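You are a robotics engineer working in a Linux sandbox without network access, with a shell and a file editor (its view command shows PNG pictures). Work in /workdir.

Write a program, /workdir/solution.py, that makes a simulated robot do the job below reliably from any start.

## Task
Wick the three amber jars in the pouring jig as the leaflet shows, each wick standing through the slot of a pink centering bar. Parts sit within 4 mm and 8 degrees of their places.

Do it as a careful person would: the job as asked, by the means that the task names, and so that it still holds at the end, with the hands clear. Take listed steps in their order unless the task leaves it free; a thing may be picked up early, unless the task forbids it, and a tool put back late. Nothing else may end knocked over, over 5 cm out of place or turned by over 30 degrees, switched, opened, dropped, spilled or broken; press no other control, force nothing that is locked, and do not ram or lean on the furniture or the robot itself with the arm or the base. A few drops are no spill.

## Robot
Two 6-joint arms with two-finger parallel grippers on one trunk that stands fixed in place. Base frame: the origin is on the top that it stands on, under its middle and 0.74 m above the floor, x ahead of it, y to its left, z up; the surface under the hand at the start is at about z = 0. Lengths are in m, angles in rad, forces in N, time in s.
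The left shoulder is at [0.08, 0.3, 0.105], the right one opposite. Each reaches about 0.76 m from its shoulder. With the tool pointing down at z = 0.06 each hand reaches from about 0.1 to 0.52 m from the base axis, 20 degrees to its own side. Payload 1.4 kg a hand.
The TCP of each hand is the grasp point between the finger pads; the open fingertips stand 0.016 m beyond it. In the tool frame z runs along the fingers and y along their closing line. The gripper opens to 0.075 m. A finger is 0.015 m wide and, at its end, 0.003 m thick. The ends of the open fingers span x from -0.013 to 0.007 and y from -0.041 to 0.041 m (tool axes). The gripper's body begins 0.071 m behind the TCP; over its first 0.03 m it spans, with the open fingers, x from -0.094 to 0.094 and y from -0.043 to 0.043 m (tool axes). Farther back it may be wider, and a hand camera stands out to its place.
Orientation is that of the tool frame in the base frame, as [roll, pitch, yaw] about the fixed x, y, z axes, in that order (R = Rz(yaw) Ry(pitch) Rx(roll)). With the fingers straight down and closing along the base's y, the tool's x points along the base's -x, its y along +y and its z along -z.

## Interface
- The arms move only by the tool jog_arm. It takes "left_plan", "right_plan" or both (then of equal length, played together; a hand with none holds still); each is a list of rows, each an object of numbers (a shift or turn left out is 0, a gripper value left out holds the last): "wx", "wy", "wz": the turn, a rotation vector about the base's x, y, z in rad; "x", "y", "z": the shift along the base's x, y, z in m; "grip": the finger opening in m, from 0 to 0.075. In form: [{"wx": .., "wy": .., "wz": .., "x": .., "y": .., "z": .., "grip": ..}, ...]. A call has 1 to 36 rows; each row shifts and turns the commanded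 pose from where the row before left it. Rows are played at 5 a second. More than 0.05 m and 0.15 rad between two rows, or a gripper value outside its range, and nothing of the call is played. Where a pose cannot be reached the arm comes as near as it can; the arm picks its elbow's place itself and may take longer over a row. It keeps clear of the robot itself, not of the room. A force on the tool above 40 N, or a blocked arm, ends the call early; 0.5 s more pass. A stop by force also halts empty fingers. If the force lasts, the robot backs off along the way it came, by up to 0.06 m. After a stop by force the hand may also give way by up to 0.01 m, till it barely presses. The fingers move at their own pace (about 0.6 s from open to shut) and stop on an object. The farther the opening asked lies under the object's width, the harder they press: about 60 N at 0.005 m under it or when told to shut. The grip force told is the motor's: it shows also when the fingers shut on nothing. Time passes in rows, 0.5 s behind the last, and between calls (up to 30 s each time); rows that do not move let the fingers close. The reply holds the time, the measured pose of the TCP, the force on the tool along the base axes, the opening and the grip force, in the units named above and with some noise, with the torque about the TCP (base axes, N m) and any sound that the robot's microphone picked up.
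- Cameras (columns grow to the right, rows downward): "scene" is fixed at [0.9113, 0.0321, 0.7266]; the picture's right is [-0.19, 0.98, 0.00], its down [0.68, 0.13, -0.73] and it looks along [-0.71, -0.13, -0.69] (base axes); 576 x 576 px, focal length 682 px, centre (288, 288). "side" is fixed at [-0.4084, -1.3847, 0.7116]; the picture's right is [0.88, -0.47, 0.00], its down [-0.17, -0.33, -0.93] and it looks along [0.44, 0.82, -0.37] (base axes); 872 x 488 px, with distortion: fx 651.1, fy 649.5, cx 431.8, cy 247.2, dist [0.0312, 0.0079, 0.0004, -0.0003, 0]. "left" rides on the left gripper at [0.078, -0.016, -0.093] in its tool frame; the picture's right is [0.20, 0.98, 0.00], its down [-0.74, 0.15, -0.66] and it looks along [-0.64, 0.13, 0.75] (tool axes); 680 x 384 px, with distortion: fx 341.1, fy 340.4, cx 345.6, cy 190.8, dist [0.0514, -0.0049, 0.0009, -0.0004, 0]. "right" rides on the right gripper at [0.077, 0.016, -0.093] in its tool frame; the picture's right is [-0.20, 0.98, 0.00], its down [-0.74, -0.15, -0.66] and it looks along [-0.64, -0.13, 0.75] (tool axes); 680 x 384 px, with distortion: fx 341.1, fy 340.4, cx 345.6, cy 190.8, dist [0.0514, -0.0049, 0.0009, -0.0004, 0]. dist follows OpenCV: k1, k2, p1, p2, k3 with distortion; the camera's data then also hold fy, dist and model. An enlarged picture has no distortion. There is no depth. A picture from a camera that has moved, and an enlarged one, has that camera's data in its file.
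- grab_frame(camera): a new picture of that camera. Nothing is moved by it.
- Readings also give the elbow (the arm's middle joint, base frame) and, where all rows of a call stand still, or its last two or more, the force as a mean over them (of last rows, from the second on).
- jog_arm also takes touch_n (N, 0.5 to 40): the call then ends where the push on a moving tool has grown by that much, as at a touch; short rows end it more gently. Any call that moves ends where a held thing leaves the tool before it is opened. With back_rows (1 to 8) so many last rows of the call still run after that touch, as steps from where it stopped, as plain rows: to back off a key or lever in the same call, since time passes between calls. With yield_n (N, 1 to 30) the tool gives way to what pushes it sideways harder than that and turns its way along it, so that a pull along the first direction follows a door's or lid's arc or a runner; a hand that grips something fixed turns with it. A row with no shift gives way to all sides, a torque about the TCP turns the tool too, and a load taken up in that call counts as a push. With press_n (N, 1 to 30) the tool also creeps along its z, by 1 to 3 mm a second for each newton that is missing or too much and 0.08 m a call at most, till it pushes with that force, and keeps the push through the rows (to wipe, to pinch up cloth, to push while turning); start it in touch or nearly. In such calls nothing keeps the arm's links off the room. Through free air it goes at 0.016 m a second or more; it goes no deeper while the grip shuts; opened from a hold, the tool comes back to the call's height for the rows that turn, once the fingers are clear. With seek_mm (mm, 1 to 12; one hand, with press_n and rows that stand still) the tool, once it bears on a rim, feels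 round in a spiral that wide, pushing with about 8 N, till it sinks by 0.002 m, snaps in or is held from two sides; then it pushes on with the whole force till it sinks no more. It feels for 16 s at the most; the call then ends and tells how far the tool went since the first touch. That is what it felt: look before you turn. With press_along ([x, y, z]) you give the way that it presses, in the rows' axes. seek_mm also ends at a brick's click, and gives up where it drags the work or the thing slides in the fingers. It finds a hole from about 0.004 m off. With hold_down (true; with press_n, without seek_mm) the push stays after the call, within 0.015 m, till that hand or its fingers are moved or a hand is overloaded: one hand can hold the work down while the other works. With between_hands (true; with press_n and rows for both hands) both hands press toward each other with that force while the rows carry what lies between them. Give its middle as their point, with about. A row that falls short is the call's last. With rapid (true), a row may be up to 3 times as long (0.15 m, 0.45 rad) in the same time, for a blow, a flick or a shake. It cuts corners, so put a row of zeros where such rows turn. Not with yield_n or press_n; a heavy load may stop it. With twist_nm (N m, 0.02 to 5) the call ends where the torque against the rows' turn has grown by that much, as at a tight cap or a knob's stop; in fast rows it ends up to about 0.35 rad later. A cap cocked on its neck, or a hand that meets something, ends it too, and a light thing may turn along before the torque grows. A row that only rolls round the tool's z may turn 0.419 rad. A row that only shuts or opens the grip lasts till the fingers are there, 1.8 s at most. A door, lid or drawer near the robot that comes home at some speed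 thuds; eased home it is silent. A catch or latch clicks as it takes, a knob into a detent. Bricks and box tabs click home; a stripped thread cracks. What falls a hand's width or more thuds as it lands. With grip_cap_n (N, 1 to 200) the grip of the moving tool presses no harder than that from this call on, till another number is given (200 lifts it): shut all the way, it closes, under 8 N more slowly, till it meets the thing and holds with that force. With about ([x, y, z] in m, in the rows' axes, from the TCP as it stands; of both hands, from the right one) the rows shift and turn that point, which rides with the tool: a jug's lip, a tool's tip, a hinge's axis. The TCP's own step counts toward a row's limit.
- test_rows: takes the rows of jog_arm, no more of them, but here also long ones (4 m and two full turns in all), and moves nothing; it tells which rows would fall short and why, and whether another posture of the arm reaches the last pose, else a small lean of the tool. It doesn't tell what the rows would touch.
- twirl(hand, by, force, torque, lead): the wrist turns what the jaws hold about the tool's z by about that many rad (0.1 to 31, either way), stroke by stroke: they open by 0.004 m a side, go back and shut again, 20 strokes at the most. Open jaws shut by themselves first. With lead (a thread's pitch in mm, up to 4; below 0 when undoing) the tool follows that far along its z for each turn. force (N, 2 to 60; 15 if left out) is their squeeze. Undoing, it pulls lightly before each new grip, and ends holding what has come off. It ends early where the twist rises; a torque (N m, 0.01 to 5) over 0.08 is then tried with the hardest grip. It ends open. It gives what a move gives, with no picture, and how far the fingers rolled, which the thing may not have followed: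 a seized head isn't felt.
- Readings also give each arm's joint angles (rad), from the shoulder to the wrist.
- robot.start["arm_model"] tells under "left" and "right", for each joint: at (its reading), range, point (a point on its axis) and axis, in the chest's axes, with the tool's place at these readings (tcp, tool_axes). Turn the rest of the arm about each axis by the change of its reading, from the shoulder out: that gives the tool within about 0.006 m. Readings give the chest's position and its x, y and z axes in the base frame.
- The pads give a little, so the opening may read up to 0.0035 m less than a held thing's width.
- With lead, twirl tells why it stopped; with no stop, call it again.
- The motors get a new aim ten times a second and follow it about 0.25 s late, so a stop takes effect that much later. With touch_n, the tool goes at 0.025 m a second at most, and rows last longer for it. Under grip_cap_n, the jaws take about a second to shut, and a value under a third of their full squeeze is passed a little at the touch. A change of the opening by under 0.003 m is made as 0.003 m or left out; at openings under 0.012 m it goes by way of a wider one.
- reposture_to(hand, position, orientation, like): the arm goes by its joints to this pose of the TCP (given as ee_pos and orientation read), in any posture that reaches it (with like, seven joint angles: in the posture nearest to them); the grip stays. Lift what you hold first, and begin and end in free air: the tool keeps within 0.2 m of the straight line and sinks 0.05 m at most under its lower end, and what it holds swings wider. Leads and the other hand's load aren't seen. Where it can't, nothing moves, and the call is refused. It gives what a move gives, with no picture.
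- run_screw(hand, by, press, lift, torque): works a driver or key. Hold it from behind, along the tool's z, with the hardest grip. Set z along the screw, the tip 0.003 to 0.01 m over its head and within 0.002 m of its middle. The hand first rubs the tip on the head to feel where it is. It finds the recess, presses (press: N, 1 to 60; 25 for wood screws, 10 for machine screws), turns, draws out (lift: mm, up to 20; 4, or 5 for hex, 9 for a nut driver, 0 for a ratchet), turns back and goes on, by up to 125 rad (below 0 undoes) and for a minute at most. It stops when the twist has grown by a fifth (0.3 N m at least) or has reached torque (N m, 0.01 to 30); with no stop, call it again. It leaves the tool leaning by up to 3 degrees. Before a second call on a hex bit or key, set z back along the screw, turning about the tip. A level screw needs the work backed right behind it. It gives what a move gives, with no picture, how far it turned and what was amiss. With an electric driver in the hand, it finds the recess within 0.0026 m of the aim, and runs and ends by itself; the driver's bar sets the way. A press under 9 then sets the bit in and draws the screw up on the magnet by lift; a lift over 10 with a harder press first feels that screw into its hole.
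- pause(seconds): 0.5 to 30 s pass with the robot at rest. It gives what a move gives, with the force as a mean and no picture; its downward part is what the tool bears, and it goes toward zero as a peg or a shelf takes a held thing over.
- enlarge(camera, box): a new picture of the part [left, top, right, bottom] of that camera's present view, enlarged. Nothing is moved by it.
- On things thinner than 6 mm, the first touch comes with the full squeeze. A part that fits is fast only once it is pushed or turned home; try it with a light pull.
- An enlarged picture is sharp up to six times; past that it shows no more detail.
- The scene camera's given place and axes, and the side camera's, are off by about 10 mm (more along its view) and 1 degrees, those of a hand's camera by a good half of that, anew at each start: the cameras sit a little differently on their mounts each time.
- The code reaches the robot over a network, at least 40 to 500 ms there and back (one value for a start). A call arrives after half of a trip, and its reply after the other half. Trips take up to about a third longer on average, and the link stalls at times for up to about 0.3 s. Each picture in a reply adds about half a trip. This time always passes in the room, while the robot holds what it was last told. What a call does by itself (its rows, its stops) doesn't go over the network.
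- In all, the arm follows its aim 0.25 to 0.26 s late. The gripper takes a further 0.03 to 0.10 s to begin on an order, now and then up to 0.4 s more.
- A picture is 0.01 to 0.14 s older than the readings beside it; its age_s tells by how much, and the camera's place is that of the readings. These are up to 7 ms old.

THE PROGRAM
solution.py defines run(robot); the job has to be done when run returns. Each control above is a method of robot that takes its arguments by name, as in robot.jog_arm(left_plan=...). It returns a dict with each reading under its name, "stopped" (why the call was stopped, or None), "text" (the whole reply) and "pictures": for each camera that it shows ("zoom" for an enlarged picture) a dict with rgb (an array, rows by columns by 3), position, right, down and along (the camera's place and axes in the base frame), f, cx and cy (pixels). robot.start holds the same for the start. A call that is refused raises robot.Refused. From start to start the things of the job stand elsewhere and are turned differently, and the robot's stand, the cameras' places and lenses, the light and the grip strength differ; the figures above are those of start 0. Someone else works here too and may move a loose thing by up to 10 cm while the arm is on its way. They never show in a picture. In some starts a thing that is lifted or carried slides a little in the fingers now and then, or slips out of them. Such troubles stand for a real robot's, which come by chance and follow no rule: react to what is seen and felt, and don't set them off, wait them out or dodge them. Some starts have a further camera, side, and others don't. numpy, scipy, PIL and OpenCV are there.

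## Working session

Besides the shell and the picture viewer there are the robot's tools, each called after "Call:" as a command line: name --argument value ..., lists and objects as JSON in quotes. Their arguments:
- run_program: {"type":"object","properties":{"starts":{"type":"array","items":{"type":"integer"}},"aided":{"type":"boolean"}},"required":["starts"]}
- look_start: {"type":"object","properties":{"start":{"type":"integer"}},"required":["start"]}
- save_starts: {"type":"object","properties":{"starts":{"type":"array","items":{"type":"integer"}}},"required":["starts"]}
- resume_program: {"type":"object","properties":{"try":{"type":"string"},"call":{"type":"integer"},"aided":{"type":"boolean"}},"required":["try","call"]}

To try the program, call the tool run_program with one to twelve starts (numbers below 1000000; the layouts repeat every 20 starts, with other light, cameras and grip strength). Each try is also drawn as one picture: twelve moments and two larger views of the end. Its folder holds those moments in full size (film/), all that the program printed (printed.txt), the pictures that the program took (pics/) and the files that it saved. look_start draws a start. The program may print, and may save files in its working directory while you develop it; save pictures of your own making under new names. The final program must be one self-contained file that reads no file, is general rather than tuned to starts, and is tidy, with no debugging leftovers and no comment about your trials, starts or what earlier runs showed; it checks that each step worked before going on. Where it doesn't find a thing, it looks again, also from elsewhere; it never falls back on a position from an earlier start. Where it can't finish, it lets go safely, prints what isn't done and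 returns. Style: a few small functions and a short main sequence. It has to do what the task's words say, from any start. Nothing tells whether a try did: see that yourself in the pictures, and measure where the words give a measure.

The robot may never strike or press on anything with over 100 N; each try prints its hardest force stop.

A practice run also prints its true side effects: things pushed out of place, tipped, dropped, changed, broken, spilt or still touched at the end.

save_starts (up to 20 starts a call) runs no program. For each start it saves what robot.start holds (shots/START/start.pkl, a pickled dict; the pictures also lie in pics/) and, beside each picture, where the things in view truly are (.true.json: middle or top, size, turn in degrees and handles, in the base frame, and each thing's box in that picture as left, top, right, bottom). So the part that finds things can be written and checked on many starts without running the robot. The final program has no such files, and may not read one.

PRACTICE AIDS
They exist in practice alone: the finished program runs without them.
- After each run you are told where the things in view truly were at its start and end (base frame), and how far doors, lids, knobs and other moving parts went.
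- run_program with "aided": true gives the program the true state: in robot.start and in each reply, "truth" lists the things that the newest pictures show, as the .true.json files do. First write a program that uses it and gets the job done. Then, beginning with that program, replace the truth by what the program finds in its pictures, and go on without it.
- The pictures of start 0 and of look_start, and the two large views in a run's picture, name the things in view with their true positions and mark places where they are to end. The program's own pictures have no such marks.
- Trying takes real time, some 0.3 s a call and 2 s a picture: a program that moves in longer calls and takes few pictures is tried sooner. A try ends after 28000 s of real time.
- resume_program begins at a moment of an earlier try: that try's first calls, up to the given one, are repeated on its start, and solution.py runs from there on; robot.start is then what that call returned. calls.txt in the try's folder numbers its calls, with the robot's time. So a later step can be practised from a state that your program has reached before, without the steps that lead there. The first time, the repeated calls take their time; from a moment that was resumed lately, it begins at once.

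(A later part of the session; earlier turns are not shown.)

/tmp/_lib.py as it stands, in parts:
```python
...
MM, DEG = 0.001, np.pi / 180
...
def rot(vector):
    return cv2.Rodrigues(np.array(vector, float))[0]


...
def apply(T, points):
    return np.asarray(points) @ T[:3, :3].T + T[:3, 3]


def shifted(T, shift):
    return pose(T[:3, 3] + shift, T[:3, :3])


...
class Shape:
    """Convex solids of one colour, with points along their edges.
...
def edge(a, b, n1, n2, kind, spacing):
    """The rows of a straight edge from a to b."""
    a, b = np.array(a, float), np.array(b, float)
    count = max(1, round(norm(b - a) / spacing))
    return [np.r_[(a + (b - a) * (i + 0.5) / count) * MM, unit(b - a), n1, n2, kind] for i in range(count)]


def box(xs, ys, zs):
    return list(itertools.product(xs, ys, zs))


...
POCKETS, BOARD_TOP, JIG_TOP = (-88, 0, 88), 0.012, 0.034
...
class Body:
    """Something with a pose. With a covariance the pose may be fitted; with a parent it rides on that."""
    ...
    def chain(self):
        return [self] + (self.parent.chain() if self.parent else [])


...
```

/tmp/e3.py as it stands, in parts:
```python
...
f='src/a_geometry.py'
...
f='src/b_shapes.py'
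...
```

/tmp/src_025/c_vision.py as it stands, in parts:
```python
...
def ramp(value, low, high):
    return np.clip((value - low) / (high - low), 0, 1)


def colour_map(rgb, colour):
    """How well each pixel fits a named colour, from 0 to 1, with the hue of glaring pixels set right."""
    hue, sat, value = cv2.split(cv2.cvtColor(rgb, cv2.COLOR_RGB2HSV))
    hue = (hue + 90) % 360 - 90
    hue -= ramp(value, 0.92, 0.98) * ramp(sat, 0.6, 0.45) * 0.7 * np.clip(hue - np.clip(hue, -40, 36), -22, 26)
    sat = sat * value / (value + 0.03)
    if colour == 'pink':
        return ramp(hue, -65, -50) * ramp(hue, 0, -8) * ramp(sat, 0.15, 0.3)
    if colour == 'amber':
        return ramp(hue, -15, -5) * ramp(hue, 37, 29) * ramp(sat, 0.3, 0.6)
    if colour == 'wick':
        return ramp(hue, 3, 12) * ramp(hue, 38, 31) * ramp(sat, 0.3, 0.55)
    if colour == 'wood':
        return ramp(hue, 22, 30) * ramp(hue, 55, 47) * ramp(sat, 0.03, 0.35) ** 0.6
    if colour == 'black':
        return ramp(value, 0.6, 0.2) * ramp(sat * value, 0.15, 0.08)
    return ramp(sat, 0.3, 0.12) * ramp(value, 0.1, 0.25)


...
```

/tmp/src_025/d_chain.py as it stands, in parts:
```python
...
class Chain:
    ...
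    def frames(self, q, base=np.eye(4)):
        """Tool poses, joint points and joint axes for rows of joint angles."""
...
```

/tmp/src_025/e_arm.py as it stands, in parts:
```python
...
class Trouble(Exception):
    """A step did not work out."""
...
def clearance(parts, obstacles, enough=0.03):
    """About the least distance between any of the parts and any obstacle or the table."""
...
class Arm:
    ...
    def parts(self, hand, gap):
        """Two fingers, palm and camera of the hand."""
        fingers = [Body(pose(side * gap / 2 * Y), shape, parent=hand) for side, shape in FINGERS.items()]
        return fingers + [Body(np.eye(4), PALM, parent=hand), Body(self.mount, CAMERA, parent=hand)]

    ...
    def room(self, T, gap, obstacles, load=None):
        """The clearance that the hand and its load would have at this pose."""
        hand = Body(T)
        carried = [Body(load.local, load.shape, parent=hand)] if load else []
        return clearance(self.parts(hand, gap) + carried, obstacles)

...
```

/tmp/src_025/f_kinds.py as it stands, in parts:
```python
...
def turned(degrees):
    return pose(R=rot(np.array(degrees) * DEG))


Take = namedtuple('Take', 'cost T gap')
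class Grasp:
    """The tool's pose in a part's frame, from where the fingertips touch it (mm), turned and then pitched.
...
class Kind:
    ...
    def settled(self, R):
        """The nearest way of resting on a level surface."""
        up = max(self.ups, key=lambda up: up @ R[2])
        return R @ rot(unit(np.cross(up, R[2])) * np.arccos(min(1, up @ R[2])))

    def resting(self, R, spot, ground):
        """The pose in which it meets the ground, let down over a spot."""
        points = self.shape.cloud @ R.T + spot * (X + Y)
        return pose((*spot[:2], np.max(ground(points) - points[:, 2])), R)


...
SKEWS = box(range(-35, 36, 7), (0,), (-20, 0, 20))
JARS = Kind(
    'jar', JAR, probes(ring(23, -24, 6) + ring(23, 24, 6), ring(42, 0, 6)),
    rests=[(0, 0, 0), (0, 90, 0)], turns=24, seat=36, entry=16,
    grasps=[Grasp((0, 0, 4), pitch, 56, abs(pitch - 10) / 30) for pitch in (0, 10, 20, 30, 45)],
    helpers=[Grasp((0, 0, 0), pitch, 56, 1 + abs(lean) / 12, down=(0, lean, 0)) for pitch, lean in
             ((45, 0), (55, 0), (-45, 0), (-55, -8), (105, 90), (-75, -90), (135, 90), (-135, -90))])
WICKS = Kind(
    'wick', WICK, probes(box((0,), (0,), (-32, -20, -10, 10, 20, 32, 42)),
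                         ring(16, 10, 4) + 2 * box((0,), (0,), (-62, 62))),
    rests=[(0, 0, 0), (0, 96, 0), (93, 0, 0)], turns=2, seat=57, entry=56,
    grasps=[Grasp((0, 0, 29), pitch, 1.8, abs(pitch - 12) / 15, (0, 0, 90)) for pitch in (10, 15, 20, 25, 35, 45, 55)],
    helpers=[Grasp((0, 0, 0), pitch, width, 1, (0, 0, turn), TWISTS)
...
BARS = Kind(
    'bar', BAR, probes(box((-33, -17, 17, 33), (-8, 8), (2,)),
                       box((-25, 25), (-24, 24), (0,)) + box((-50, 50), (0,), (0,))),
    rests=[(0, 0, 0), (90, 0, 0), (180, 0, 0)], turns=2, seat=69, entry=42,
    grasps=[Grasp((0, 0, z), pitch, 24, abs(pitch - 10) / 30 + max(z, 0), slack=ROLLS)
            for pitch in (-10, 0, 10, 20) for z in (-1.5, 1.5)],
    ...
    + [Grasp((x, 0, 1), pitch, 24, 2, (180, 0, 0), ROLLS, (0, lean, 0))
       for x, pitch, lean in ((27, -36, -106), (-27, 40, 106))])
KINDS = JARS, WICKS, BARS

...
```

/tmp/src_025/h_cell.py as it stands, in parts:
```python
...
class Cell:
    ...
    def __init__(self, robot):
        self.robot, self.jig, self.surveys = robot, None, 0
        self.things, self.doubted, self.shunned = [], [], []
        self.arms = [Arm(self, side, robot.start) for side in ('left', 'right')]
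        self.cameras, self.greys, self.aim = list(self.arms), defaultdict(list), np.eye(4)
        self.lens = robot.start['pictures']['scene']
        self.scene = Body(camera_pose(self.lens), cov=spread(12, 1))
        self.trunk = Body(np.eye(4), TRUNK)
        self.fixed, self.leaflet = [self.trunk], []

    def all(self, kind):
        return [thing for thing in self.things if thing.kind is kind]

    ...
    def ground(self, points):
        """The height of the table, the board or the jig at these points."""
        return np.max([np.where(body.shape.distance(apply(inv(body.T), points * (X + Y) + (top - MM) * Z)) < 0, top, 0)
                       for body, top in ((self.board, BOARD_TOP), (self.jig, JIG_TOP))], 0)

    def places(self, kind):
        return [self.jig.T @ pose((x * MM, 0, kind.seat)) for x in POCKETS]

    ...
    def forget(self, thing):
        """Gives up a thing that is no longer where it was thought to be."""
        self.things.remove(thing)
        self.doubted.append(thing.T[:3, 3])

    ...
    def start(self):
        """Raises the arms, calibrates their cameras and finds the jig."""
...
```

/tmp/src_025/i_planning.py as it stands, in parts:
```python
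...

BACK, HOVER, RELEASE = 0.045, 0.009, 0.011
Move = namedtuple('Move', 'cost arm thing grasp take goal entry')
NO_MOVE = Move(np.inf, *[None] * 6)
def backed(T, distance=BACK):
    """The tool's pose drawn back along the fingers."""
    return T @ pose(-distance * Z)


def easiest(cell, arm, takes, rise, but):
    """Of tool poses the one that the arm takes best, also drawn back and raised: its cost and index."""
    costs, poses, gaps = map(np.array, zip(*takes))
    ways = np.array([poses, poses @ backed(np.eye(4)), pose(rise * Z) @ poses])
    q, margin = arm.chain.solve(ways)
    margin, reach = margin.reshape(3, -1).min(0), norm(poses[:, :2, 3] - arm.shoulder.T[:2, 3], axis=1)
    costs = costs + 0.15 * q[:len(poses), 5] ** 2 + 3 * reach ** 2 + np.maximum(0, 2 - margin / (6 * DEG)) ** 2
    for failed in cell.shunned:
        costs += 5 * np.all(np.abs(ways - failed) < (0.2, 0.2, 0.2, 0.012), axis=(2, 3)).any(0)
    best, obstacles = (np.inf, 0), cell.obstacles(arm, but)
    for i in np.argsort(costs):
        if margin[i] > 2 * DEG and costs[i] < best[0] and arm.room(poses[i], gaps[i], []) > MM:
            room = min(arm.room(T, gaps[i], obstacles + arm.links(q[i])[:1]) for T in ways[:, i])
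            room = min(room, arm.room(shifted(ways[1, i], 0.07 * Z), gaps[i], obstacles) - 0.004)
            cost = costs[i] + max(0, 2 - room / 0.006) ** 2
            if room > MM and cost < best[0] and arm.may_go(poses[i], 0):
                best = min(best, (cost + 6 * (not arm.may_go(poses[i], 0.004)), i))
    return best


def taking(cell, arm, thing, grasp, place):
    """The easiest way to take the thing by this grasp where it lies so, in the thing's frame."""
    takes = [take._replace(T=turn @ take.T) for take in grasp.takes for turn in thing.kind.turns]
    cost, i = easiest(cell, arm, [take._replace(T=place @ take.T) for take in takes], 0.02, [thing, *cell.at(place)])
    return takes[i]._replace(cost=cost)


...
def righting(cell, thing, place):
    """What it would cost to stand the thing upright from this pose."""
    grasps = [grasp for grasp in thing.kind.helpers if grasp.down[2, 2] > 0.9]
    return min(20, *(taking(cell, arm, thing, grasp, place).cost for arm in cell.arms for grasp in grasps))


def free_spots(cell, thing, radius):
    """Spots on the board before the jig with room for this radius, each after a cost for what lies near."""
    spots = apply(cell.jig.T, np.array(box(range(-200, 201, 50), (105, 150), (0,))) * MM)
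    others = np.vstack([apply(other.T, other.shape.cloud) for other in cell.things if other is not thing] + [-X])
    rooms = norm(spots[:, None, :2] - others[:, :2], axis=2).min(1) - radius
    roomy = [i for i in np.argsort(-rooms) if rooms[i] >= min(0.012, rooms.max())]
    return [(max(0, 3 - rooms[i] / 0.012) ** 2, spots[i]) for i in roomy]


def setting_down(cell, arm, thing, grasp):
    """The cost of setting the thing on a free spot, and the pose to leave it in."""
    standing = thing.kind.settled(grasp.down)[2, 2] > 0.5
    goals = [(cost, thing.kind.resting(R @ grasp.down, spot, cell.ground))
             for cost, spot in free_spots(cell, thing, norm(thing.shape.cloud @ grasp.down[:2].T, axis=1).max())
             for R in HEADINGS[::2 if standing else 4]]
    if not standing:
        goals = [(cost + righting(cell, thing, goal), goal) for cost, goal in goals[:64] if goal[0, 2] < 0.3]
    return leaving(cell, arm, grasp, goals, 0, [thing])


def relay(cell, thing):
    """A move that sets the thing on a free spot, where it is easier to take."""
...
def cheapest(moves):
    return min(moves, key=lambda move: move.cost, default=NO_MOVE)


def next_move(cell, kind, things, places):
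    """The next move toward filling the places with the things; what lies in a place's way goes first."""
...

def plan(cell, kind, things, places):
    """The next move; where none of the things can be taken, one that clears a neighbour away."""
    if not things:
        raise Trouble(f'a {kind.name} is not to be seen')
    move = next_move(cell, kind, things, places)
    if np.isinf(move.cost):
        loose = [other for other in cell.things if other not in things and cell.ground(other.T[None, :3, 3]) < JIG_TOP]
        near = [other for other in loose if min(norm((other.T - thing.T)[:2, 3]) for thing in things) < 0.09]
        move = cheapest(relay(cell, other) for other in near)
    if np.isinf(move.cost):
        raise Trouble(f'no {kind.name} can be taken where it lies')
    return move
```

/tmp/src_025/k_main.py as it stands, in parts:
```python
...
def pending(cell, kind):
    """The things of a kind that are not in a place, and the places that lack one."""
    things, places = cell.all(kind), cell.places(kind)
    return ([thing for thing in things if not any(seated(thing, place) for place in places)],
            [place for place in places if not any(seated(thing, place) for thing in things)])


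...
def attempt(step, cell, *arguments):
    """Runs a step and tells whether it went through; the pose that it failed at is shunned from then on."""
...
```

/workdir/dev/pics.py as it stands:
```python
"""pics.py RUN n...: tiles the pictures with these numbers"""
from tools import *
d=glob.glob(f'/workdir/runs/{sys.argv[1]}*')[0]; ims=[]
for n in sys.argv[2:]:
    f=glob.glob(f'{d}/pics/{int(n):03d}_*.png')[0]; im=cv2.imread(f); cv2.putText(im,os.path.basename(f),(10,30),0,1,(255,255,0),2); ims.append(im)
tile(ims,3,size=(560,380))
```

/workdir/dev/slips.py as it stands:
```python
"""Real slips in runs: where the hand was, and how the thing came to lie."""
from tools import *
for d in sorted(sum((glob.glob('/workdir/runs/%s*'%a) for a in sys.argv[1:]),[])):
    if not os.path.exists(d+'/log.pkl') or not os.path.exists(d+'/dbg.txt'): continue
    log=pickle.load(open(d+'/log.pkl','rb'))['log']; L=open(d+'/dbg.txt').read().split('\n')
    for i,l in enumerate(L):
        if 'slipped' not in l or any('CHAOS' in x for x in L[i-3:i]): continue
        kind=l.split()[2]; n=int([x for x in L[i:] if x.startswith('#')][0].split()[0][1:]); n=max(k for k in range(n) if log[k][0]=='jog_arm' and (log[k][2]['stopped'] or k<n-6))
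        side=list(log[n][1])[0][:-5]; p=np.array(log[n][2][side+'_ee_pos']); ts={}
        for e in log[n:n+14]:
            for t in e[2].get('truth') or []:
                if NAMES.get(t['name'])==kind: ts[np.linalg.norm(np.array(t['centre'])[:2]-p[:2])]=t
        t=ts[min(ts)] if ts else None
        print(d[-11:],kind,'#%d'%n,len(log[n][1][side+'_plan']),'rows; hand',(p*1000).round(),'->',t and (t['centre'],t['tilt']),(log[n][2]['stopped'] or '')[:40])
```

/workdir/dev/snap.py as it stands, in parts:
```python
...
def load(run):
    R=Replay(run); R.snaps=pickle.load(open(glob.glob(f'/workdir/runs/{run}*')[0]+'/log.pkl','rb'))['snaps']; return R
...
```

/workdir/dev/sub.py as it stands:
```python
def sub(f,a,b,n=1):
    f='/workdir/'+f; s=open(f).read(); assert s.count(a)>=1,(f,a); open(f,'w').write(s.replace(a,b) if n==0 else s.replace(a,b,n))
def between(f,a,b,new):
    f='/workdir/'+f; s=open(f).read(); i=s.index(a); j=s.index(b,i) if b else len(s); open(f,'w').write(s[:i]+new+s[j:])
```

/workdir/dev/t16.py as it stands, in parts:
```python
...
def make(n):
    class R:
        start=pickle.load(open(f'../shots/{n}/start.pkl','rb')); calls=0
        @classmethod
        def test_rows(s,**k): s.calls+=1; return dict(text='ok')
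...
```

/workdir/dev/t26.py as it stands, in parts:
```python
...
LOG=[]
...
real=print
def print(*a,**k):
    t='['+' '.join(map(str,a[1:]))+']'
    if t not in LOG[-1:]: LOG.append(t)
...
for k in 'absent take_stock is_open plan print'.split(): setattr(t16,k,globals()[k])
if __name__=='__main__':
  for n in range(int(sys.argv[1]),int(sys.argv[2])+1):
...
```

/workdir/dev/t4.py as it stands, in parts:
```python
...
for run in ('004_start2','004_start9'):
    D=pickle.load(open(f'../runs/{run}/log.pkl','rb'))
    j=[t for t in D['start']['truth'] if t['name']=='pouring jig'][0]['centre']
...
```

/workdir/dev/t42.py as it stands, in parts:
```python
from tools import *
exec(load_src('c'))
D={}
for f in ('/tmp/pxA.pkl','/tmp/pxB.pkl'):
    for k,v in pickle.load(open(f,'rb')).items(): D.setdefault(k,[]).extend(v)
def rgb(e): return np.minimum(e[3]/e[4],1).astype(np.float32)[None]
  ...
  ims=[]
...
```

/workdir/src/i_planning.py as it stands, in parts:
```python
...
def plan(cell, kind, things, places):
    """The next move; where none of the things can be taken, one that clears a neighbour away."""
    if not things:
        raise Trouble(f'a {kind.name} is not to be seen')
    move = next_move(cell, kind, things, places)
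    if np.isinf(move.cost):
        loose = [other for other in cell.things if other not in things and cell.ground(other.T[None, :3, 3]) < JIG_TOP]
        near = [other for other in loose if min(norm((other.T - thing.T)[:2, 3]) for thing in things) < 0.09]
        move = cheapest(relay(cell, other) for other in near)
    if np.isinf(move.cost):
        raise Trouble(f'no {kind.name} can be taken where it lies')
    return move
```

```bash
cd /workdir/dev && export OMP_NUM_THREADS=1 && python3 slips.py 01 02; for r in 018 021 022 023 024 025 027; do grep -H -A6 "has been moved" ../runs/${r}_*/dbg.txt | grep "TROUBLE\|FIND\|FOUND" | sed 's/..\/runs\///; s/\/dbg.txt//' | cut -c1-130; done
```

```text
/010_start6 jar #95 27 rows; hand [400. -24. 152.] -> ([0.401, -0.028, 0.042], 0) stopped in row 6 (right hand): the held 
/011_start0 jar #206 27 rows; hand [402.  33. 140.] -> ([0.404, 0.039, 0.042], 0) stopped in row 5 (right hand): the held 
/011_start2 jar #164 34 rows; hand [474. 133. 184.] -> ([0.479, 0.208, 0.04], 91) stopped in row 7 (left hand): the held t
/011_start6 bar #447 36 rows; hand [ 412. -327.  156.] -> ([0.398, -0.348, 0.011], 7) stopped in row 9 (right hand): the held 
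018_start61 jar #55 23 rows; hand [ 472. -117.  144.] -> ([0.47, -0.123, 0.042], 0) stopped in row 5 (right hand): the held 
018_start61 jar #219 28 rows; hand [446.  43. 175.] -> ([0.4, 0.09, 0.04], 90) stopped in row 6 (right hand): the held 
018_start79 jar #53 26 rows; hand [265. 333. 111.] -> ([0.264, 0.344, 0.039], 28) stopped in row 6 (left hand): the held t
021_start98 jar #99 27 rows; hand [451.  94. 136.] -> ([0.453, 0.098, 0.042], 0) stopped in row 4 (left hand): the held t
023_start81 bar #594 31 rows; hand [ 420. -251.   58.] -> ([0.437, -0.275, 0.02], 0) stopped in row 31 (right hand): the held
024_start52 bar #457 32 rows; hand [ 358. -175.  176.] -> ([0.372, -0.156, 0.02], 180) stopped in row 13 (right hand): the held
018_start67:TROUBLE a bar has been moved
018_start67-#436 FIND bar 2 -> 3 err(-0.7 0.3 -0.3 y0 t0/0 z20)
018_start79:TROUBLE a bar has been moved
018_start79-#462 FIND bar 2 -> 3 err(0.1 0.6 -0.0 y0 t1/0 z20)
021_start95:TROUBLE a jar has been moved
021_start95-#52 FIND jar 2 -> 3 err(-0.5 0.5 1.0 t0/0 z42)
021_start96:TROUBLE a bar has been moved
021_start96-#386 FIND bar 2 -> 3 err(0.6 0.4 -0.3 y1 t0/0 z20)
021_start97:TROUBLE a jar has been moved
021_start97-#97 FIND jar 2 -> 3 err(-0.0 0.6 0.3 t1/0 z42)
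022_start80:TROUBLE a wick has been moved
022_start80:TROUBLE a wick has been moved
022_start80:TROUBLE a wick has been moved
022_start80:TROUBLE a wick has been moved
022_start85:TROUBLE a bar has been moved
022_start85-#370 FIND bar 2 -> 3 err(0.2 -0.3 0.0 y-0 t2/0 z20)
022_start89:TROUBLE a jar has been moved
022_start89-#146 FIND jar 2 -> 3 err(-0.2 0.5 0.2 t1/0 z42)
022_start92:TROUBLE a jar has been moved
022_start92-#49 FIND jar 2 -> 3 err(0.6 0.6 0.9 t1/0 z42)
023_start80:TROUBLE a bar has been moved
023_start80-#442 FIND bar 2 -> 3 err(1.0 0.8 -0.3 y-0 t1/0 z20)
023_start94:TROUBLE a jar has been moved
023_start94-#163 FIND jar 2 -> 3 err(-0.4 -0.3 0.1 t1/0 z42)
023_start99:TROUBLE a bar has been moved
023_start99-#441 FIND bar 2 -> 3 err(0.4 -0.3 -0.1 y-1 t0/0 z20)
```

```bash
cd /workdir/dev && cat t23.py; cat chaos.py sub.py
```

```text
"""Random fallen parts: how many moves until each is in its place."""
from t16 import *
CASES={'jl':(JARS,(0,90,0)),'ji':(JARS,(180,0,0)),'wf':(WICKS,(0,96,0)),'we':(WICKS,(93,0,0)),'bs':(BARS,(90,0,0)),'bi':(BARS,(180,0,0))}
rng=np.random.default_rng(1)
for case in sys.argv[2:]:
    kind,turn=CASES[case]; res=[]
    for trial in range(int(sys.argv[1])):
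        n=rng.integers(20); c=make(n)
        for k in KINDS[:KINDS.index(kind)]:
            for t,p in zip(c.all(k),c.places(k)): t.local=p
        ts=c.all(kind); rng.shuffle(ts); done=rng.integers(3); ps=c.places(kind); rng.shuffle(ps)
        for t,p in list(zip(ts,ps))[:done]: t.local=p
        th=ts[-1]; home=th.T[:3,3].copy()
        for _ in range(200):
            spot=home+np.r_[rng.normal(0,0.04,2),0]; th.local=kind.resting(rot(rng.uniform(0,7)*Z)@turned(turn)[:3,:3],spot,c.ground)
            pts=apply(th.T,th.shape.cloud); g=c.ground(pts)
            if np.ptp(g)==0 and g[0]<0.02 and clearance([Body(shifted(th.T,.004*Z),th.shape)],[o for o in c.things if o is not th]+[c.jig]+c.leaflet)>0.002: break
        o=[]; p0=th.T.copy()
        for _ in range(7):
            things,places=pending(c,kind)
            if th not in things: break
            try: m=plan(c,kind,things,places)
            except Trouble as e: o.append('FAIL'); break
            k2=m.thing.kind
            if m.thing is th: o.append('%s%s%d(%.0f)'%(m.arm.side[0].upper(),'' if m.entry else '*',(k2.grasps+k2.helpers).index(m.grasp),m.cost))
            m.thing.local=m.goal if m.entry else k2.resting(k2.settled(m.goal[:3,:3]),m.goal[:3,3],c.ground)
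        else: o.append('LOOP')
        ax=p0[:3,0 if kind is BARS else 2]
        res.append(' '.join(o)+(' [L%d %d,%d ax%.0f]'%(n,*(p0[:2,3]*1000),np.degrees(np.arctan2(ax[1],ax[0]))) if 'FAIL' in o or 'LOOP' in o else ''))
    print(case,' | '.join(res),flush=True)

# ---- dev only: lets go of a load on its way, now and then, to try the recovery
_CH = dict(rng=None, count=defaultdict(int))
@_wrap(Arm, 'jog')
def _(old, arm, rows):
    if _CH['rng'] is None:
        rng = _CH['rng'] = np.random.default_rng(int(arm.cell.robot.start['right_ee_pos'][2] * 1e4 + arm.cell.robot.start['left_ee_pos'][0] * 1e4))
        _CH['when'] = dict(jar=rng.integers(0, 12), wick=rng.integers(0, 3), bar=rng.integers(0, 6))
    rng, load = _CH['rng'], arm.load
    if load and len(rows) > 10:
        _CH['count'][load.kind.name] += 1
        if _CH['count'][load.kind.name] - 1 == _CH['when'][load.kind.name]:
            k = int(rng.integers(3, 10))
            rows = [dict(r) for r in rows[:k + 2]]
            rows[k]['grip'] = min(OPEN, arm.gap + 0.012)
            dbg(_n(arm.cell), 'CHAOS drop', load.kind.name, k)
            arm.cell.robot.jog_arm(**{arm.side + '_plan': rows + [{'x': 0.0}] * 3})
            return old(arm, [{'grip': 0.0}, {'x': 0.0}])
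    return old(arm, rows)
def sub(f,a,b,n=1):
    f='/workdir/'+f; s=open(f).read(); assert s.count(a)>=1,(f,a); open(f,'w').write(s.replace(a,b) if n==0 else s.replace(a,b,n))
def between(f,a,b,new):
    f='/workdir/'+f; s=open(f).read(); i=s.index(a); j=s.index(b,i) if b else len(s); open(f,'w').write(s[:i]+new+s[j:])
```

```bash
cd /workdir/dev && cp -r ../src /tmp/src_026 && cat > t43.py <<'EOF'
"""t43.py FIRST LAST: a part falls near where it lay (edges and true leaflet included); can the planner get it home?"""
import t26
from t26 import *
from scipy.optimize import minimize
CASES=[('ju',JARS,(0,0,0),.02),('jl',JARS,(0,90,0),.05),('jl',JARS,(0,90,0),.05),('bu',BARS,(0,0,0),.03),('bu',BARS,(0,0,0),.03),('bs',BARS,(90,0,0),.03),('bi',BARS,(180,0,0),.03),('wf',WICKS,(0,96,0),.04)]
TRUELEAF=Shape('white',[box((-210,210),(250,450),(-12,))+box((-210,210),(357,390),(255,))],20)
def fall(n):
    rng=np.random.default_rng(n); name,kind,turn,sd=CASES[n%8]; L=int(rng.integers(20)); c=make(L)
    for k in KINDS[:KINDS.index(kind)]:
        for t,p in zip(c.all(k),c.places(k)): t.local=p; t.level=True
    ts=c.all(kind); rng.shuffle(ts); ps=c.places(kind); rng.shuffle(ps)
    for t,p in list(zip(ts,ps))[:2]: t.local=p; t.level=True
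    th=ts[-1]; home=th.T[:3,3].copy()
    for _ in range(500):
        spot=home+np.r_[rng.normal(0,sd,2),0]; R=rot(rng.uniform(0,7)*Z)@turned(turn)[:3,:3]; T=kind.resting(R,spot,c.ground)
        g=c.ground(apply(T,th.shape.cloud)); th.level=np.ptp(g)==0
        if g.max()>.02: continue
        if not th.level:
            d=inv(c.jig.T)@T; p=d[:3,3]; ax=c.jig.T[:3,0] if min(abs(p[1]+.065),abs(p[1]-.215))<abs(abs(p[0])-.25) else c.jig.T[:3,1]
            if name=='jl' and abs(T[:3,2]@ax)>.6 and c.ground(p[None]*0+T[:3,3])[0]==0: continue
            Ts=[kind.resting(rot(ax*a*DEG)@R,spot,c.ground) for a in range(-30,31,2)]; i=15
            while True:
                j=min((k for k in(i,i-1,i+1) if 0<=k<31),key=lambda k:Ts[k][2,3])
                if j==i: break
                i=j
            if i in(0,30): continue
            T=Ts[i]; th.level=i==15
        th.local=T
        if clearance([Body(shifted(T,.03*Z),th.shape)],[Body(shifted(o.T,.03*Z),o.shape) for o in [o for o in c.things if o is not th]+[c.jig,Body(c.jig.T,TRUELEAF),c.trunk]+[a.shoulder for a in c.arms]])>0.0003: break
    c.rng=rng; c.moves=9; c.surveys=1; c.every=list(c.things)
    for a in c.arms: a.reading=a.chain.frames(a.q[None])[0][0]
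    return name,L,c,th
def describe(c,th):
    d=inv(c.jig.T)@th.T; ax=d[:3,0 if th.kind is BARS else 2]
    return 'base(%d,%d) jig(%d,%d) ax%.0f %s'%(*(th.T[:2,3]*1000),*(d[:2,3]*1000),np.degrees(np.arctan2(ax[1],ax[0])),'' if th.level else 'lean')
if __name__=='__main__':
  ns=range(int(sys.argv[1]),int(sys.argv[2])+1) if len(sys.argv)==3 else map(int,sys.argv[1].split(','))
  for n in ns:
    name,L,c,th=fall(n); what=describe(c,th); LOG.clear(); t0=time.time(); fails=0
    for _ in range(12):
        fails=0 if attempt(proceed,c,fails) else fails+1
        if fails>2 or not pending(c,th.kind)[1] or 'can be taken' in LOG[-1]: break
    real(n,name,'L%d'%L,what,'%.0fs'%(time.time()-t0),'FAIL' if pending(c,th.kind)[1] else 'ok',*LOG,flush=True)
EOF
export OMP_NUM_THREADS=1; (timeout 570 python3 t43.py 0 119 > /tmp/fa.txt 2>&1 & timeout 570 python3 t43.py 120 239 > /tmp/fb.txt 2>&1; wait); cat /tmp/fa.txt /tmp/fb.txt > /tmp/f_old.txt; wc -l /tmp/f_old.txt; grep -v " ok " /tmp/f_old.txt | cut -c1-150; awk '{n[$2]++; if($0~/FAIL/)f[$2]++} END{for(k in n) print k,f[k]+0,n[k]}' /tmp/f_old.txt
```

```text
96 /tmp/f_old.txt
Traceback (most recent call last):
  File "/tmp/_lib.py", line 1612, in attempt
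    step(cell, *arguments)
    ~~~~^^^^^^^^^^^^^^^^^^
  File "/tmp/_lib.py", line 1594, in proceed
    move = plan(cell, kind, *pending(cell, kind))
  File "/workdir/dev/t26.py", line 25, in plan
    m=oplan(c,kind,things,places); rng=c.rng
  File "/tmp/_lib.py", line 1388, in plan
    raise Trouble(f'no {kind.name} can be taken where it lies')
t16.Trouble: no bar can be taken where it lies

During handling of the above exception, another exception occurred:

Traceback (most recent call last):
  File "/workdir/dev/t43.py", line 41, in <module>
    fails=0 if attempt(proceed,c,fails) else fails+1
               ~~~~~~~^^^^^^^^^^^^^^^^^
  File "/tmp/_lib.py", line 1614, in attempt
    except (Trouble, cell.robot.Refused) as trouble:
                     ^^^^^^^^^^^^^^^^^^
AttributeError: type object 'R' has no attribute 'Refused'
Traceback (most recent call last):
  File "/tmp/_lib.py", line 1612, in attempt
    step(cell, *arguments)
    ~~~~^^^^^^^^^^^^^^^^^^
  File "/tmp/_lib.py", line 1594, in proceed
    move = plan(cell, kind, *pending(cell, kind))
  File "/workdir/dev/t26.py", line 25, in plan
    m=oplan(c,kind,things,places); rng=c.rng
  File "/tmp/_lib.py", line 1388, in plan
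    raise Trouble(f'no {kind.name} can be taken where it lies')
t16.Trouble: no bar can be taken where it lies

During handling of the above exception, another exception occurred:

Traceback (most recent call last):
  File "/workdir/dev/t43.py", line 41, in <module>
    fails=0 if attempt(proceed,c,fails) else fails+1
               ~~~~~~~^^^^^^^^^^^^^^^^^
  File "/tmp/_lib.py", line 1614, in attempt
    except (Trouble, cell.robot.Refused) as trouble:
                     ^^^^^^^^^^^^^^^^^^
AttributeError: type object 'R' has no attribute 'Refused'
wf 0 5
no 0 2
 0 10
*arguments) 0 2
handling 0 2
"/tmp/_lib.py", 0 8
ju 0 7
type 0 2
Trouble(f'no 0 2
"/workdir/dev/t43.py", 0 2
rng=c.rng 0 2
bs 0 7
jl 0 14
bu 0 14
bi 0 5
= 0 2
(Trouble, 0 2
"/workdir/dev/t26.py", 0 2
if 0 2
(most 0 4
```

```bash
cd /workdir/dev && sed -i "s/start=pickle.load(open(f'..\/shots\/{n}\/start.pkl','rb')); calls=0/start=pickle.load(open(f'..\/shots\/{n}\/start.pkl','rb')); calls=0; Refused=KeyError/" t16.py && cat > mc.sh <<'EOF'
#!/bin/bash
# mc.sh OUT N: falls 0..N-1 on two cores
export OMP_NUM_THREADS=1; cd /workdir/dev; h=$(($2/2))
python3 t43.py 0 $((h-1)) > /tmp/fa.txt 2>&1 & sleep 2; python3 t43.py $h $(($2-1)) > /tmp/fb.txt 2>&1; wait
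cat /tmp/fa.txt /tmp/fb.txt > $1; grep -v " ok " $1 | cut -c1-150; awk '{n[$2]++; if($0~/FAIL/)f[$2]++} END{for(k in n) printf "%s %d/%d  ", k,f[k]+0,n[k]}' $1
EOF
chmod +x mc.sh; time ./mc.sh /tmp/f_old.txt 320
```

```text
Still running in the background as job /tmp/bash_jobs.1000/81480a39bcd0 (pid 29255).
```

```bash
cat /tmp/fa.txt /tmp/fb.txt | wc -l; cat /tmp/fa.txt /tmp/fb.txt | grep -v " ok " | cut -c1-150
```

```text
280
6 bi L8 base(177,-292) jig(172,-52) ax139  6s FAIL [no bar can be taken where it lies]
22 bi L15 base(163,-143) jig(73,-116) ax126  5s FAIL [no bar can be taken where it lies]
54 bi L6 base(228,-350) jig(280,-1) ax-87  5s FAIL [no bar can be taken where it lies]
62 bi L8 base(124,-339) jig(219,-105) ax101  5s FAIL [no bar can be taken where it lies]
92 bu L8 base(114,-313) jig(193,-115) ax-15  6s FAIL [no bar can be taken where it lies]
119 wf L8 base(335,-199) jig(79,105) ax100  1s FAIL [no wick can be taken where it lies]
166 bi L18 base(456,-81) jig(11,176) ax-96  6s FAIL [no bar can be taken where it lies]
198 bi L8 base(325,-348) jig(228,95) ax91  6s FAIL [no bar can be taken where it lies]
230 bi L11 base(274,-258) jig(288,-5) ax101  5s FAIL [no bar can be taken where it lies]
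262 bi L14 base(308,-281) jig(211,28) ax108  7s FAIL [no bar can be taken where it lies]
```

```bash
cd /workdir && sleep 100; cat /tmp/bash_jobs.1000/81480a39bcd0/stdout | tail -4; python3 - <<'EOF'
import sys; sys.path.insert(0,'/workdir/dev')
from sub import *
sub('src/c_vision.py','''    hue -= ramp(value, 0.92, 0.98) * ramp(sat, 0.6, 0.45) * 0.7 * np.clip(hue - np.clip(hue, -40, 36), -22, 26)
''','''    glare = ramp(value, 0.92, 0.98)
    hue -= glare * ramp(sat, 0.6, 0.45) * 0.7 * np.clip(hue - np.clip(hue, -40, 36), -22, 26)
''')
sub('src/c_vision.py',"ramp(hue, 3, 12) * ramp(hue, 38, 31) * ramp(sat, 0.3, 0.55)","ramp(hue, 3, 12) * ramp(hue - 11 * glare, 38, 31) * ramp(sat, 0.3, 0.55)")
sub('src/i_planning.py','BACK, HOVER, RELEASE = 0.045, 0.009, 0.011','BACK, HOVER, RELEASE, GRAZE = 0.045, 0.009, 0.011, -0.002')
sub('src/i_planning.py','''    """Of tool poses the one that the arm takes best, also drawn back and raised: its cost and index."""''','''    """Of tool poses the one that the arm takes best, also drawn back and raised: its cost and index.

    At a high cost the hand may graze something, as a fingertip does that slides over the board's edge.
    """''')
sub('src/i_planning.py','arm.room(poses[i], gaps[i], []) > MM:','arm.room(poses[i], gaps[i], []) > 0:')
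sub('src/i_planning.py','''            cost = costs[i] + max(0, 2 - room / 0.006) ** 2
            if room > MM and''','''            cost = costs[i] + max(0, 2 - room / 0.006) ** 2 + 10 * max(0, 1 - room / MM)
            if room > GRAZE and''')
sub('src/i_planning.py','''    grasps = [grasp for grasp in thing.kind.helpers if grasp.down[2, 2] > 0.9]
''','''    grasps = [grasp for grasp in thing.kind.helpers if thing.kind.stands(grasp)]
''')
sub('src/i_planning.py','''    standing = thing.kind.settled(grasp.down)[2, 2] > 0.5
''','''    standing = thing.kind.stands(grasp)
''')
sub('src/f_kinds.py','''    def resting(self, R, spot, ground):''','''    def stands(self, grasp):
        """Whether it ends upright when set down from this grasp."""
        return self.settled(grasp.down)[2, 2] > 0.5

    def resting(self, R, spot, ground):''')
sub('src/f_kinds.py','''       for x, pitch, lean in ((27, -36, -106), (-27, 40, 106))])''','''       for x, pitch, lean in ((27, -36, -106), (-27, 40, 106))]
    + [Grasp((x, 0, 2), pitch, 24, 10, (180, 0, 0), SKEWS) for x in (0, 25, -25) for pitch in (0, 30)])''')
sub('src/i_planning.py','''    others = np.vstack([apply(other.T, other.shape.cloud) for other in cell.things if other is not thing] + [-X])
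''','''    others = np.vstack([apply(other.T, other.shape.cloud) for other in cell.things if other is not thing] + cell.spared)
''')
sub('src/h_cell.py','self.things, self.doubted, self.shunned = [], [], []','self.things, self.doubted, self.shunned, self.spared = [], [], [], [-X]')
between('src/i_planning.py','def plan(cell, kind, things, places):',None,'''def clearing(cell, kind, things, places):
    """A move that takes a loose neighbour out of the room that the hand needs for one of the things."""
    known = cell.things
    loose = [other for other in known if other not in things and cell.ground(other.T[None, :3, 3]) < JIG_TOP]
    cell.things = [thing for thing in known if thing not in loose]
    cost, arm, thing, _, take, _, _ = next_move(cell, kind, things, places)
    cell.things = known
    if np.isinf(cost):
        return NO_MOVE
    hand = [part for T in (take.T, backed(take.T)) for part in arm.parts(Body(thing.T @ T), take.gap)]
    points = np.vstack([apply(part.T, part.shape.cloud) for part in hand])
    cell.spared = [points[points[:, 2] < 0.12]]
    near = [other for other in loose if clearance(hand, [other]) < min(0.008, clearance(hand, []))]
    move = cheapest(relay(cell, other) for other in near)
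    cell.spared = [-X]
    return move._replace(cost=cost + 10) if np.isfinite(move.cost) else move


def plan(cell, kind, things, places):
    """The next move. Where there is none, the things are given up, so that they are looked for anew."""
    if not things:
        raise Trouble(f'a {kind.name} is not to be seen')
    move = next_move(cell, kind, things, places)
    if move.cost > 25:
        move = cheapest([move, clearing(cell, kind, things, places)])
    if np.isinf(move.cost):
        for thing in things:
            cell.forget(thing)
        raise Trouble(f'no {kind.name} can be taken where it lies')
    return move


''')
EOF
cd dev; export OMP_NUM_THREADS=1; python3 t42.py; L=$(grep FAIL /tmp/f_old.txt | cut -d' ' -f1 | tr '\n' ',' | sed 's/,$//'); timeout 400 python3 t43.py $L | cut -c1-170
```

```text
wick wick 1716 mean 0.99 <.3: 0.003 <.5: 0.003  >.3: 0.997
bar pink 2560 mean 0.78 <.3: 0.080 <.5: 0.210  >.3: 0.918
jig wood 2741 mean 0.90 <.3: 0.001 <.5: 0.005  >.3: 0.999
jig wick 2741 mean 0.21 <.3: 0.765 <.5: 0.935  >.3: 0.235Traceback (most recent call last):
  File "/workdir/dev/t43.py", line 37, in <module>
    ns=range(int(sys.argv[1]),int(sys.argv[2])+1) if len(sys.argv)==3 else map(int,sys.argv[1].split(','))
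                                                                                   ~~~~~~~~^^^
IndexError: list index out of range
```

```bash
cd /workdir/dev; export OMP_NUM_THREADS=1; cat /tmp/fa.txt /tmp/fb.txt | wc -l; L=$(cat /tmp/fa.txt /tmp/fb.txt | grep FAIL | cut -d' ' -f1 | tr '\n' ',' | sed 's/,$//'); echo $L; timeout 500 python3 t43.py $L | cut -c1-170
```

```text
299
6,22,54,62,92,119,166,198,230,262
```

```bash
cd /workdir && tail -3 /tmp/bash_jobs.1000/81480a39bcd0/stdout; python3 - <<'EOF'
import sys; sys.path.insert(0,'/workdir/dev')
from sub import *
sub('src/i_planning.py','''    takes = [take._replace(T=turn @ take.T) for take in grasp.takes for turn in thing.kind.turns]
''','''    takes = [Take(cost, turn @ T, gap) for turn in thing.kind.turns if (place @ turn @ grasp.T)[2, 2] < 0
             for cost, T, gap in grasp.takes]
    if not takes:
        return Take(np.inf, None, None)
''')
EOF
cd dev; export OMP_NUM_THREADS=1; (timeout 300 python3 t43.py 6,22,54,62,92 > /tmp/a.txt & timeout 300 python3 t43.py 119,166,198,230,262 > /tmp/b.txt; wait); cat /tmp/a.txt /tmp/b.txt | cut -c1-170
```

```text
230 bi L11 base(274,-258) jig(288,-5) ax101  5s FAIL [no bar can be taken where it lies]
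262 bi L14 base(308,-281) jig(211,28) ax108  7s FAIL [no bar can be taken where it lies]
wf 1/40  ju 0/40  bs 0/40  jl 0/80  bu 1/80  bi 8/40  119 wf L8 base(335,-199) jig(79,105) ax100  9s ok Rw*37 Rw* Rw
```

```bash
cd /workdir && python3 - <<'EOF'
import sys; sys.path.insert(0,'/workdir/dev')
from sub import *
sub('src/i_planning.py','(place @ turn @ grasp.T)[2, 2] < 0\n','(place @ turn @ grasp.T)[2, 2] < -0.25\n')
EOF
cd dev; export OMP_NUM_THREADS=1; (timeout 300 python3 -m cProfile -s cumtime t43.py 6,6 > /tmp/a.txt & timeout 300 python3 t43.py 166,198,230,262 > /tmp/b.txt; wait); head -28 /tmp/a.txt | cut -c1-150; cat /tmp/b.txt | cut -c1-170
```

```text
6 bi L8 base(177,-292) jig(172,-52) ax139  57s ok Rb*24 Rb* Rb
6 bi L8 base(177,-292) jig(172,-52) ax139  57s ok Rb*24 Rb* Rb
         98856062 function calls (98016374 primitive calls) in 115.117 seconds

   Ordered by: cumulative time

   ncalls  tottime  percall  cumtime  percall filename:lineno(function)
    513/1    0.005    0.000  115.136  115.136 {built-in method builtins.exec}
        1    0.000    0.000  115.136  115.136 t43.py:1(<module>)
        6    0.000    0.000  114.036   19.006 _lib.py:1639(attempt)
        6    0.000    0.000  114.036   19.006 _lib.py:1617(proceed)
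        6    0.000    0.000  109.281   18.213 t26.py:24(plan)
        6    0.001    0.000  109.280   18.213 _lib.py:1408(plan)
        6    0.000    0.000  109.279   18.213 _lib.py:1373(next_move)
     1222    0.207    0.000  107.827    0.088 _lib.py:1278(easiest)
        4    0.003    0.001  107.498   26.875 _lib.py:1357(relay)
    22568    0.256    0.000  104.845    0.005 _lib.py:1301(taking)
        6    0.004    0.001   94.398   15.733 _lib.py:1346(setting_down)
      256    0.010    0.000   91.852    0.359 _lib.py:1331(righting)
    22272    0.022    0.000   90.987    0.004 _lib.py:1334(<genexpr>)
    38120    0.143    0.000   64.076    0.002 _lib.py:704(room)
    38124    4.325    0.000   63.221    0.002 _lib.py:553(clearance)
788988/247390    0.183    0.000   62.382    0.000 {built-in method builtins.min}
    29408    0.101    0.000   62.283    0.002 _lib.py:1293(<genexpr>)
  1186376   11.919    0.000   35.321    0.000 _lib.py:99(distance)
    53876    1.754    0.000   35.111    0.001 _lib.py:484(true_frames)
     1804    3.612    0.002   33.030    0.018 _lib.py:494(solve)
   107914   17.420    0.000   27.710    0.000 _lib.py:472(frames)
166 bi L18 base(456,-81) jig(11,176) ax-96  87s ok Rb*20 Rb* Rb
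198 bi L8 base(325,-348) jig(228,95) ax91  100s ok Rb*17 Rb* Rb
230 bi L11 base(274,-258) jig(288,-5) ax101  84s ok Rb*17 Rb* Rb
```

```bash
cd /workdir/dev; ls ../runs/026_start203/pics | grep png | tail -14 | tr '\n' ' '; python3 pics.py 026_start203 $(ls ../runs/026_start203/pics | grep png | tail -7 | cut -d_ -f1 | head -6 | sed 's/^0*//')
```

```text
163_scene.png 164_zoom.png 165_zoom.png 166_zoom.png 169_zoom.png 170_zoom.png 171_zoom.png 181_left.png 182_right.png 185_right.png 186_scene.png 187_zoom.png 188_zoom.png 189_zoom.png 
```

View /workdir/view/a.png

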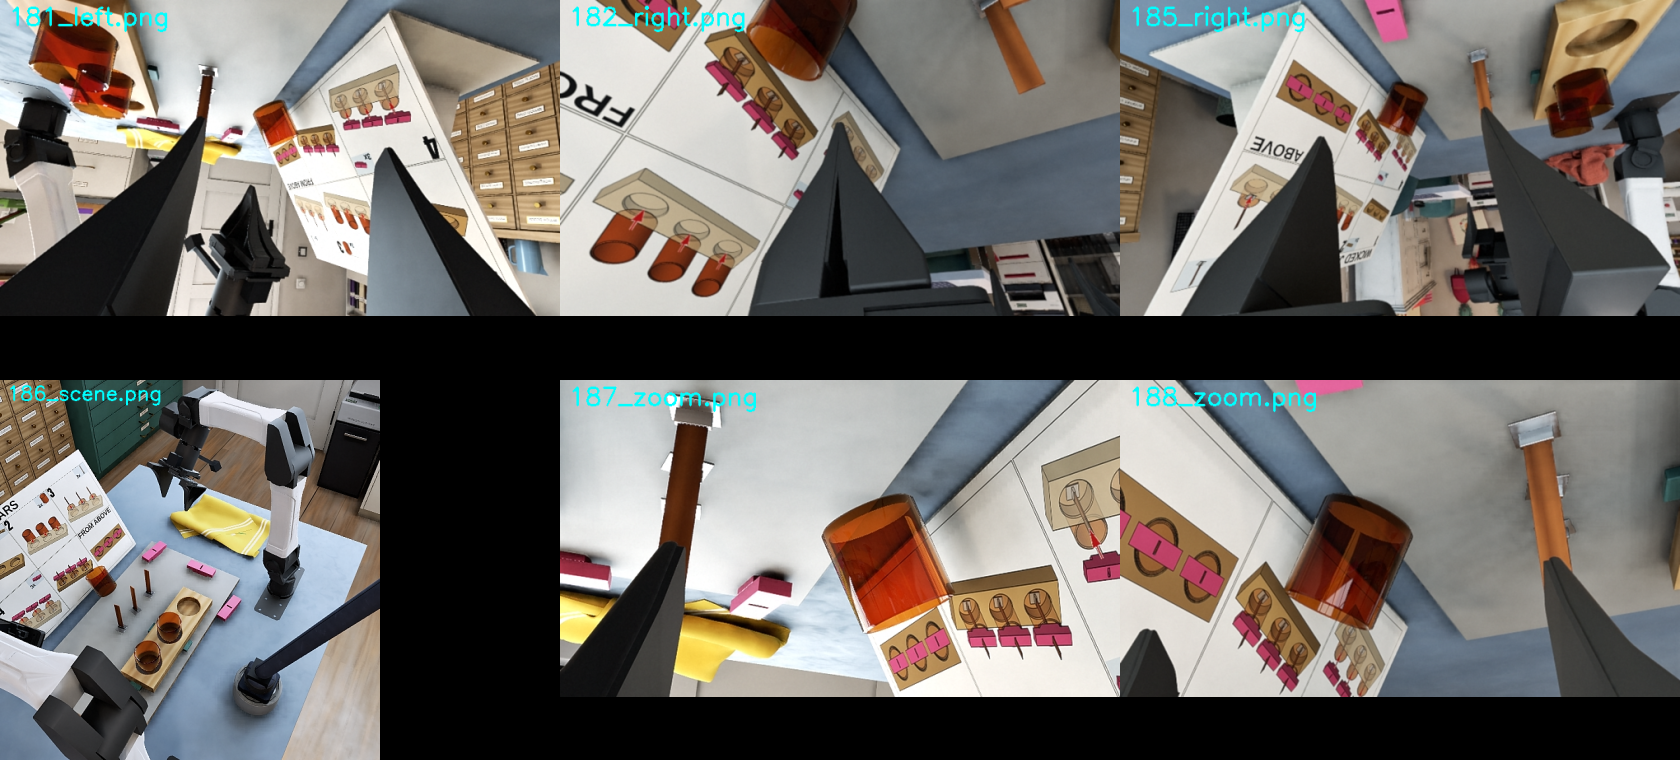

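```bash
cd /workdir/dev; export OMP_NUM_THREADS=1; cat > t44.py <<'EOF'
"""jars leaning over the board's far edge"""
from t43 import *
for L,x,y,tilt in eval(sys.argv[1]):
    c=make(L); ts=c.all(JARS); th=max(ts,key=lambda t:t.T[0,3]); ps=c.places(JARS)
    for t,p in zip([t for t in ts if t is not th],ps): t.local=p; t.level=True
    th.local=JARS.resting(rot(Y*tilt*DEG),apply(c.jig.T,np.array([x,y,0])*MM),c.ground); th.level=tilt in(0,90,-90)
    c.rng=np.random.default_rng(0); c.moves=9; c.surveys=1; c.every=list(c.things)
    for a in c.arms: a.reading=a.chain.frames(a.q[None])[0][0]
    what=describe(c,th)+' z%d'%(th.T[2,3]*1000); LOG.clear(); t0=time.time(); fails=0
    for _ in range(12):
        fails=0 if attempt(proceed,c,fails) else fails+1
        if fails>2 or not pending(c,th.kind)[1] or 'can be taken' in LOG[-1]: break
    real('L%d'%L,what,tilt,'%.0fs'%(time.time()-t0),'FAIL' if pending(c,th.kind)[1] else 'ok',*LOG,flush=True)
EOF
(timeout 500 python3 t44.py "[(3,40,229,t) for t in (20,25,30)]+[(3,-100,229,25),(3,120,229,25),(3,40,225,90),(3,40,225,-90)]" > /tmp/a.txt & timeout 500 python3 t44.py "[(1,x,229,25) for x in (0,50,-100,150)]+[(1,40,225,90),(1,40,225,-90)]" > /tmp/b.txt; wait); cat /tmp/a.txt /tmp/b.txt
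```

```text
L3 base(459,-59) jig(39,229) ax90 lean z38 20 1s ok Lj
L3 base(459,-59) jig(39,229) ax90 lean z39 25 3s ok Lj* Lj
L3 base(459,-59) jig(39,229) ax90 lean z39 30 3s ok Lj* Lj
L3 base(459,80) jig(-100,229) ax90 lean z39 25 1s ok Lj
L3 base(459,-139) jig(120,229) ax90 lean z39 25 3s ok Rj* Rj
L3 base(455,-59) jig(39,225) ax90  z40 90 29s ok Rj*13 Lj
L3 base(455,-59) jig(39,225) ax-90  z39 -90 2s ok Lj* Lj
L1 base(509,-69) jig(0,228) ax90 lean z39 25 3s ok Rj*8 aside Rj aside
L1 base(509,-120) jig(50,228) ax90 lean z39 25 3s ok Rj* aside Rj aside
L1 base(509,30) jig(-100,228) ax90 lean z39 25 1s ok Lj
L1 base(509,-219) jig(149,228) ax90 lean z39 25 1s ok Rj
L1 base(505,-109) jig(39,224) ax90  z40 90 26s ok Rj*13 Lj
L1 base(505,-109) jig(39,224) ax-90  z39 -90 2s ok Lj* Lj
```

```bash
cd /workdir/dev; export OMP_NUM_THREADS=1; cat ../runs/026_start203/pics/187_zoom.json | tr -d ' \n' | cut -c1-600; echo; cat ../runs/026_start203/pics/186_scene.json | tr -d ' \n' | cut -c1-400; echo; python3 - <<'EOF'
from snap import *
R=load('027_start203'); print({k:v for k,v in R.start['pictures']['left'].items() if k!='rgb'}); print([(s['n'],s['what']) for s in R.snaps][:40])
EOF
```

```text
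{"position":[0.351,0.3724,0.1988],"right":[0.9402,0.3125,-0.1357],"down":[0.2005,-0.1857,0.9619],"along":[0.2754,-0.9316,-0.2372],"f":990.6,"cx":429.9,"cy":340.7,"age_s":0.017}

{"position":[-0.0632,0.4245,0.8611],"right":[-0.8637,-0.504,0.0],"down":[-0.3866,0.6625,-0.6416],"along":[0.3234,-0.5542,-0.767],"f":622.5,"cx":288.0,"cy":288.0,"age_s":0.039}

{'position': array([0.32, 0.28, 0.23]), 'right': array([-0.21,  0.98, -0.01]), 'down': array([0.74, 0.16, 0.66]), 'along': array([ 0.64,  0.13, -0.76]), 'f': 341.1, 'cx': 345.6, 'cy': 190.8, 'fy': 340.4, 'dist': array([ 0.05, -0.  ,  0.  , -0.  ,  0.  ]), 'model': 'radial', 'age_s': 0.031}
[(35, 'find'), (58, 'refresh'), (60, 'look'), (63, 'look'), (73, 'refresh'), (74, 'look'), (79, 'look'), (92, 'look'), (97, 'refresh'), (99, 'refresh'), (101, 'look'), (104, 'look'), (114, 'refresh'), (115, 'look'), (122, 'look'), (135, 'look'), (139, 'refresh'), (141, 'refresh'), (143, 'look'), (147, 'look'), (158, 'refresh'), (159, 'look'), (167, 'look'), (171, 'look'), (186, 'look'), (191, 'refresh'), (195, 'refresh'), (197, 'look'), (201, 'look'), (213, 'refresh'), (214, 'look'), (222, 'look'), (246, 'look'), (252, 'refresh'), (255, 'refresh'), (257, 'look'), (261, 'look'), (272, 'refresh'), (273, 'look'), (277, 'look')]
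```

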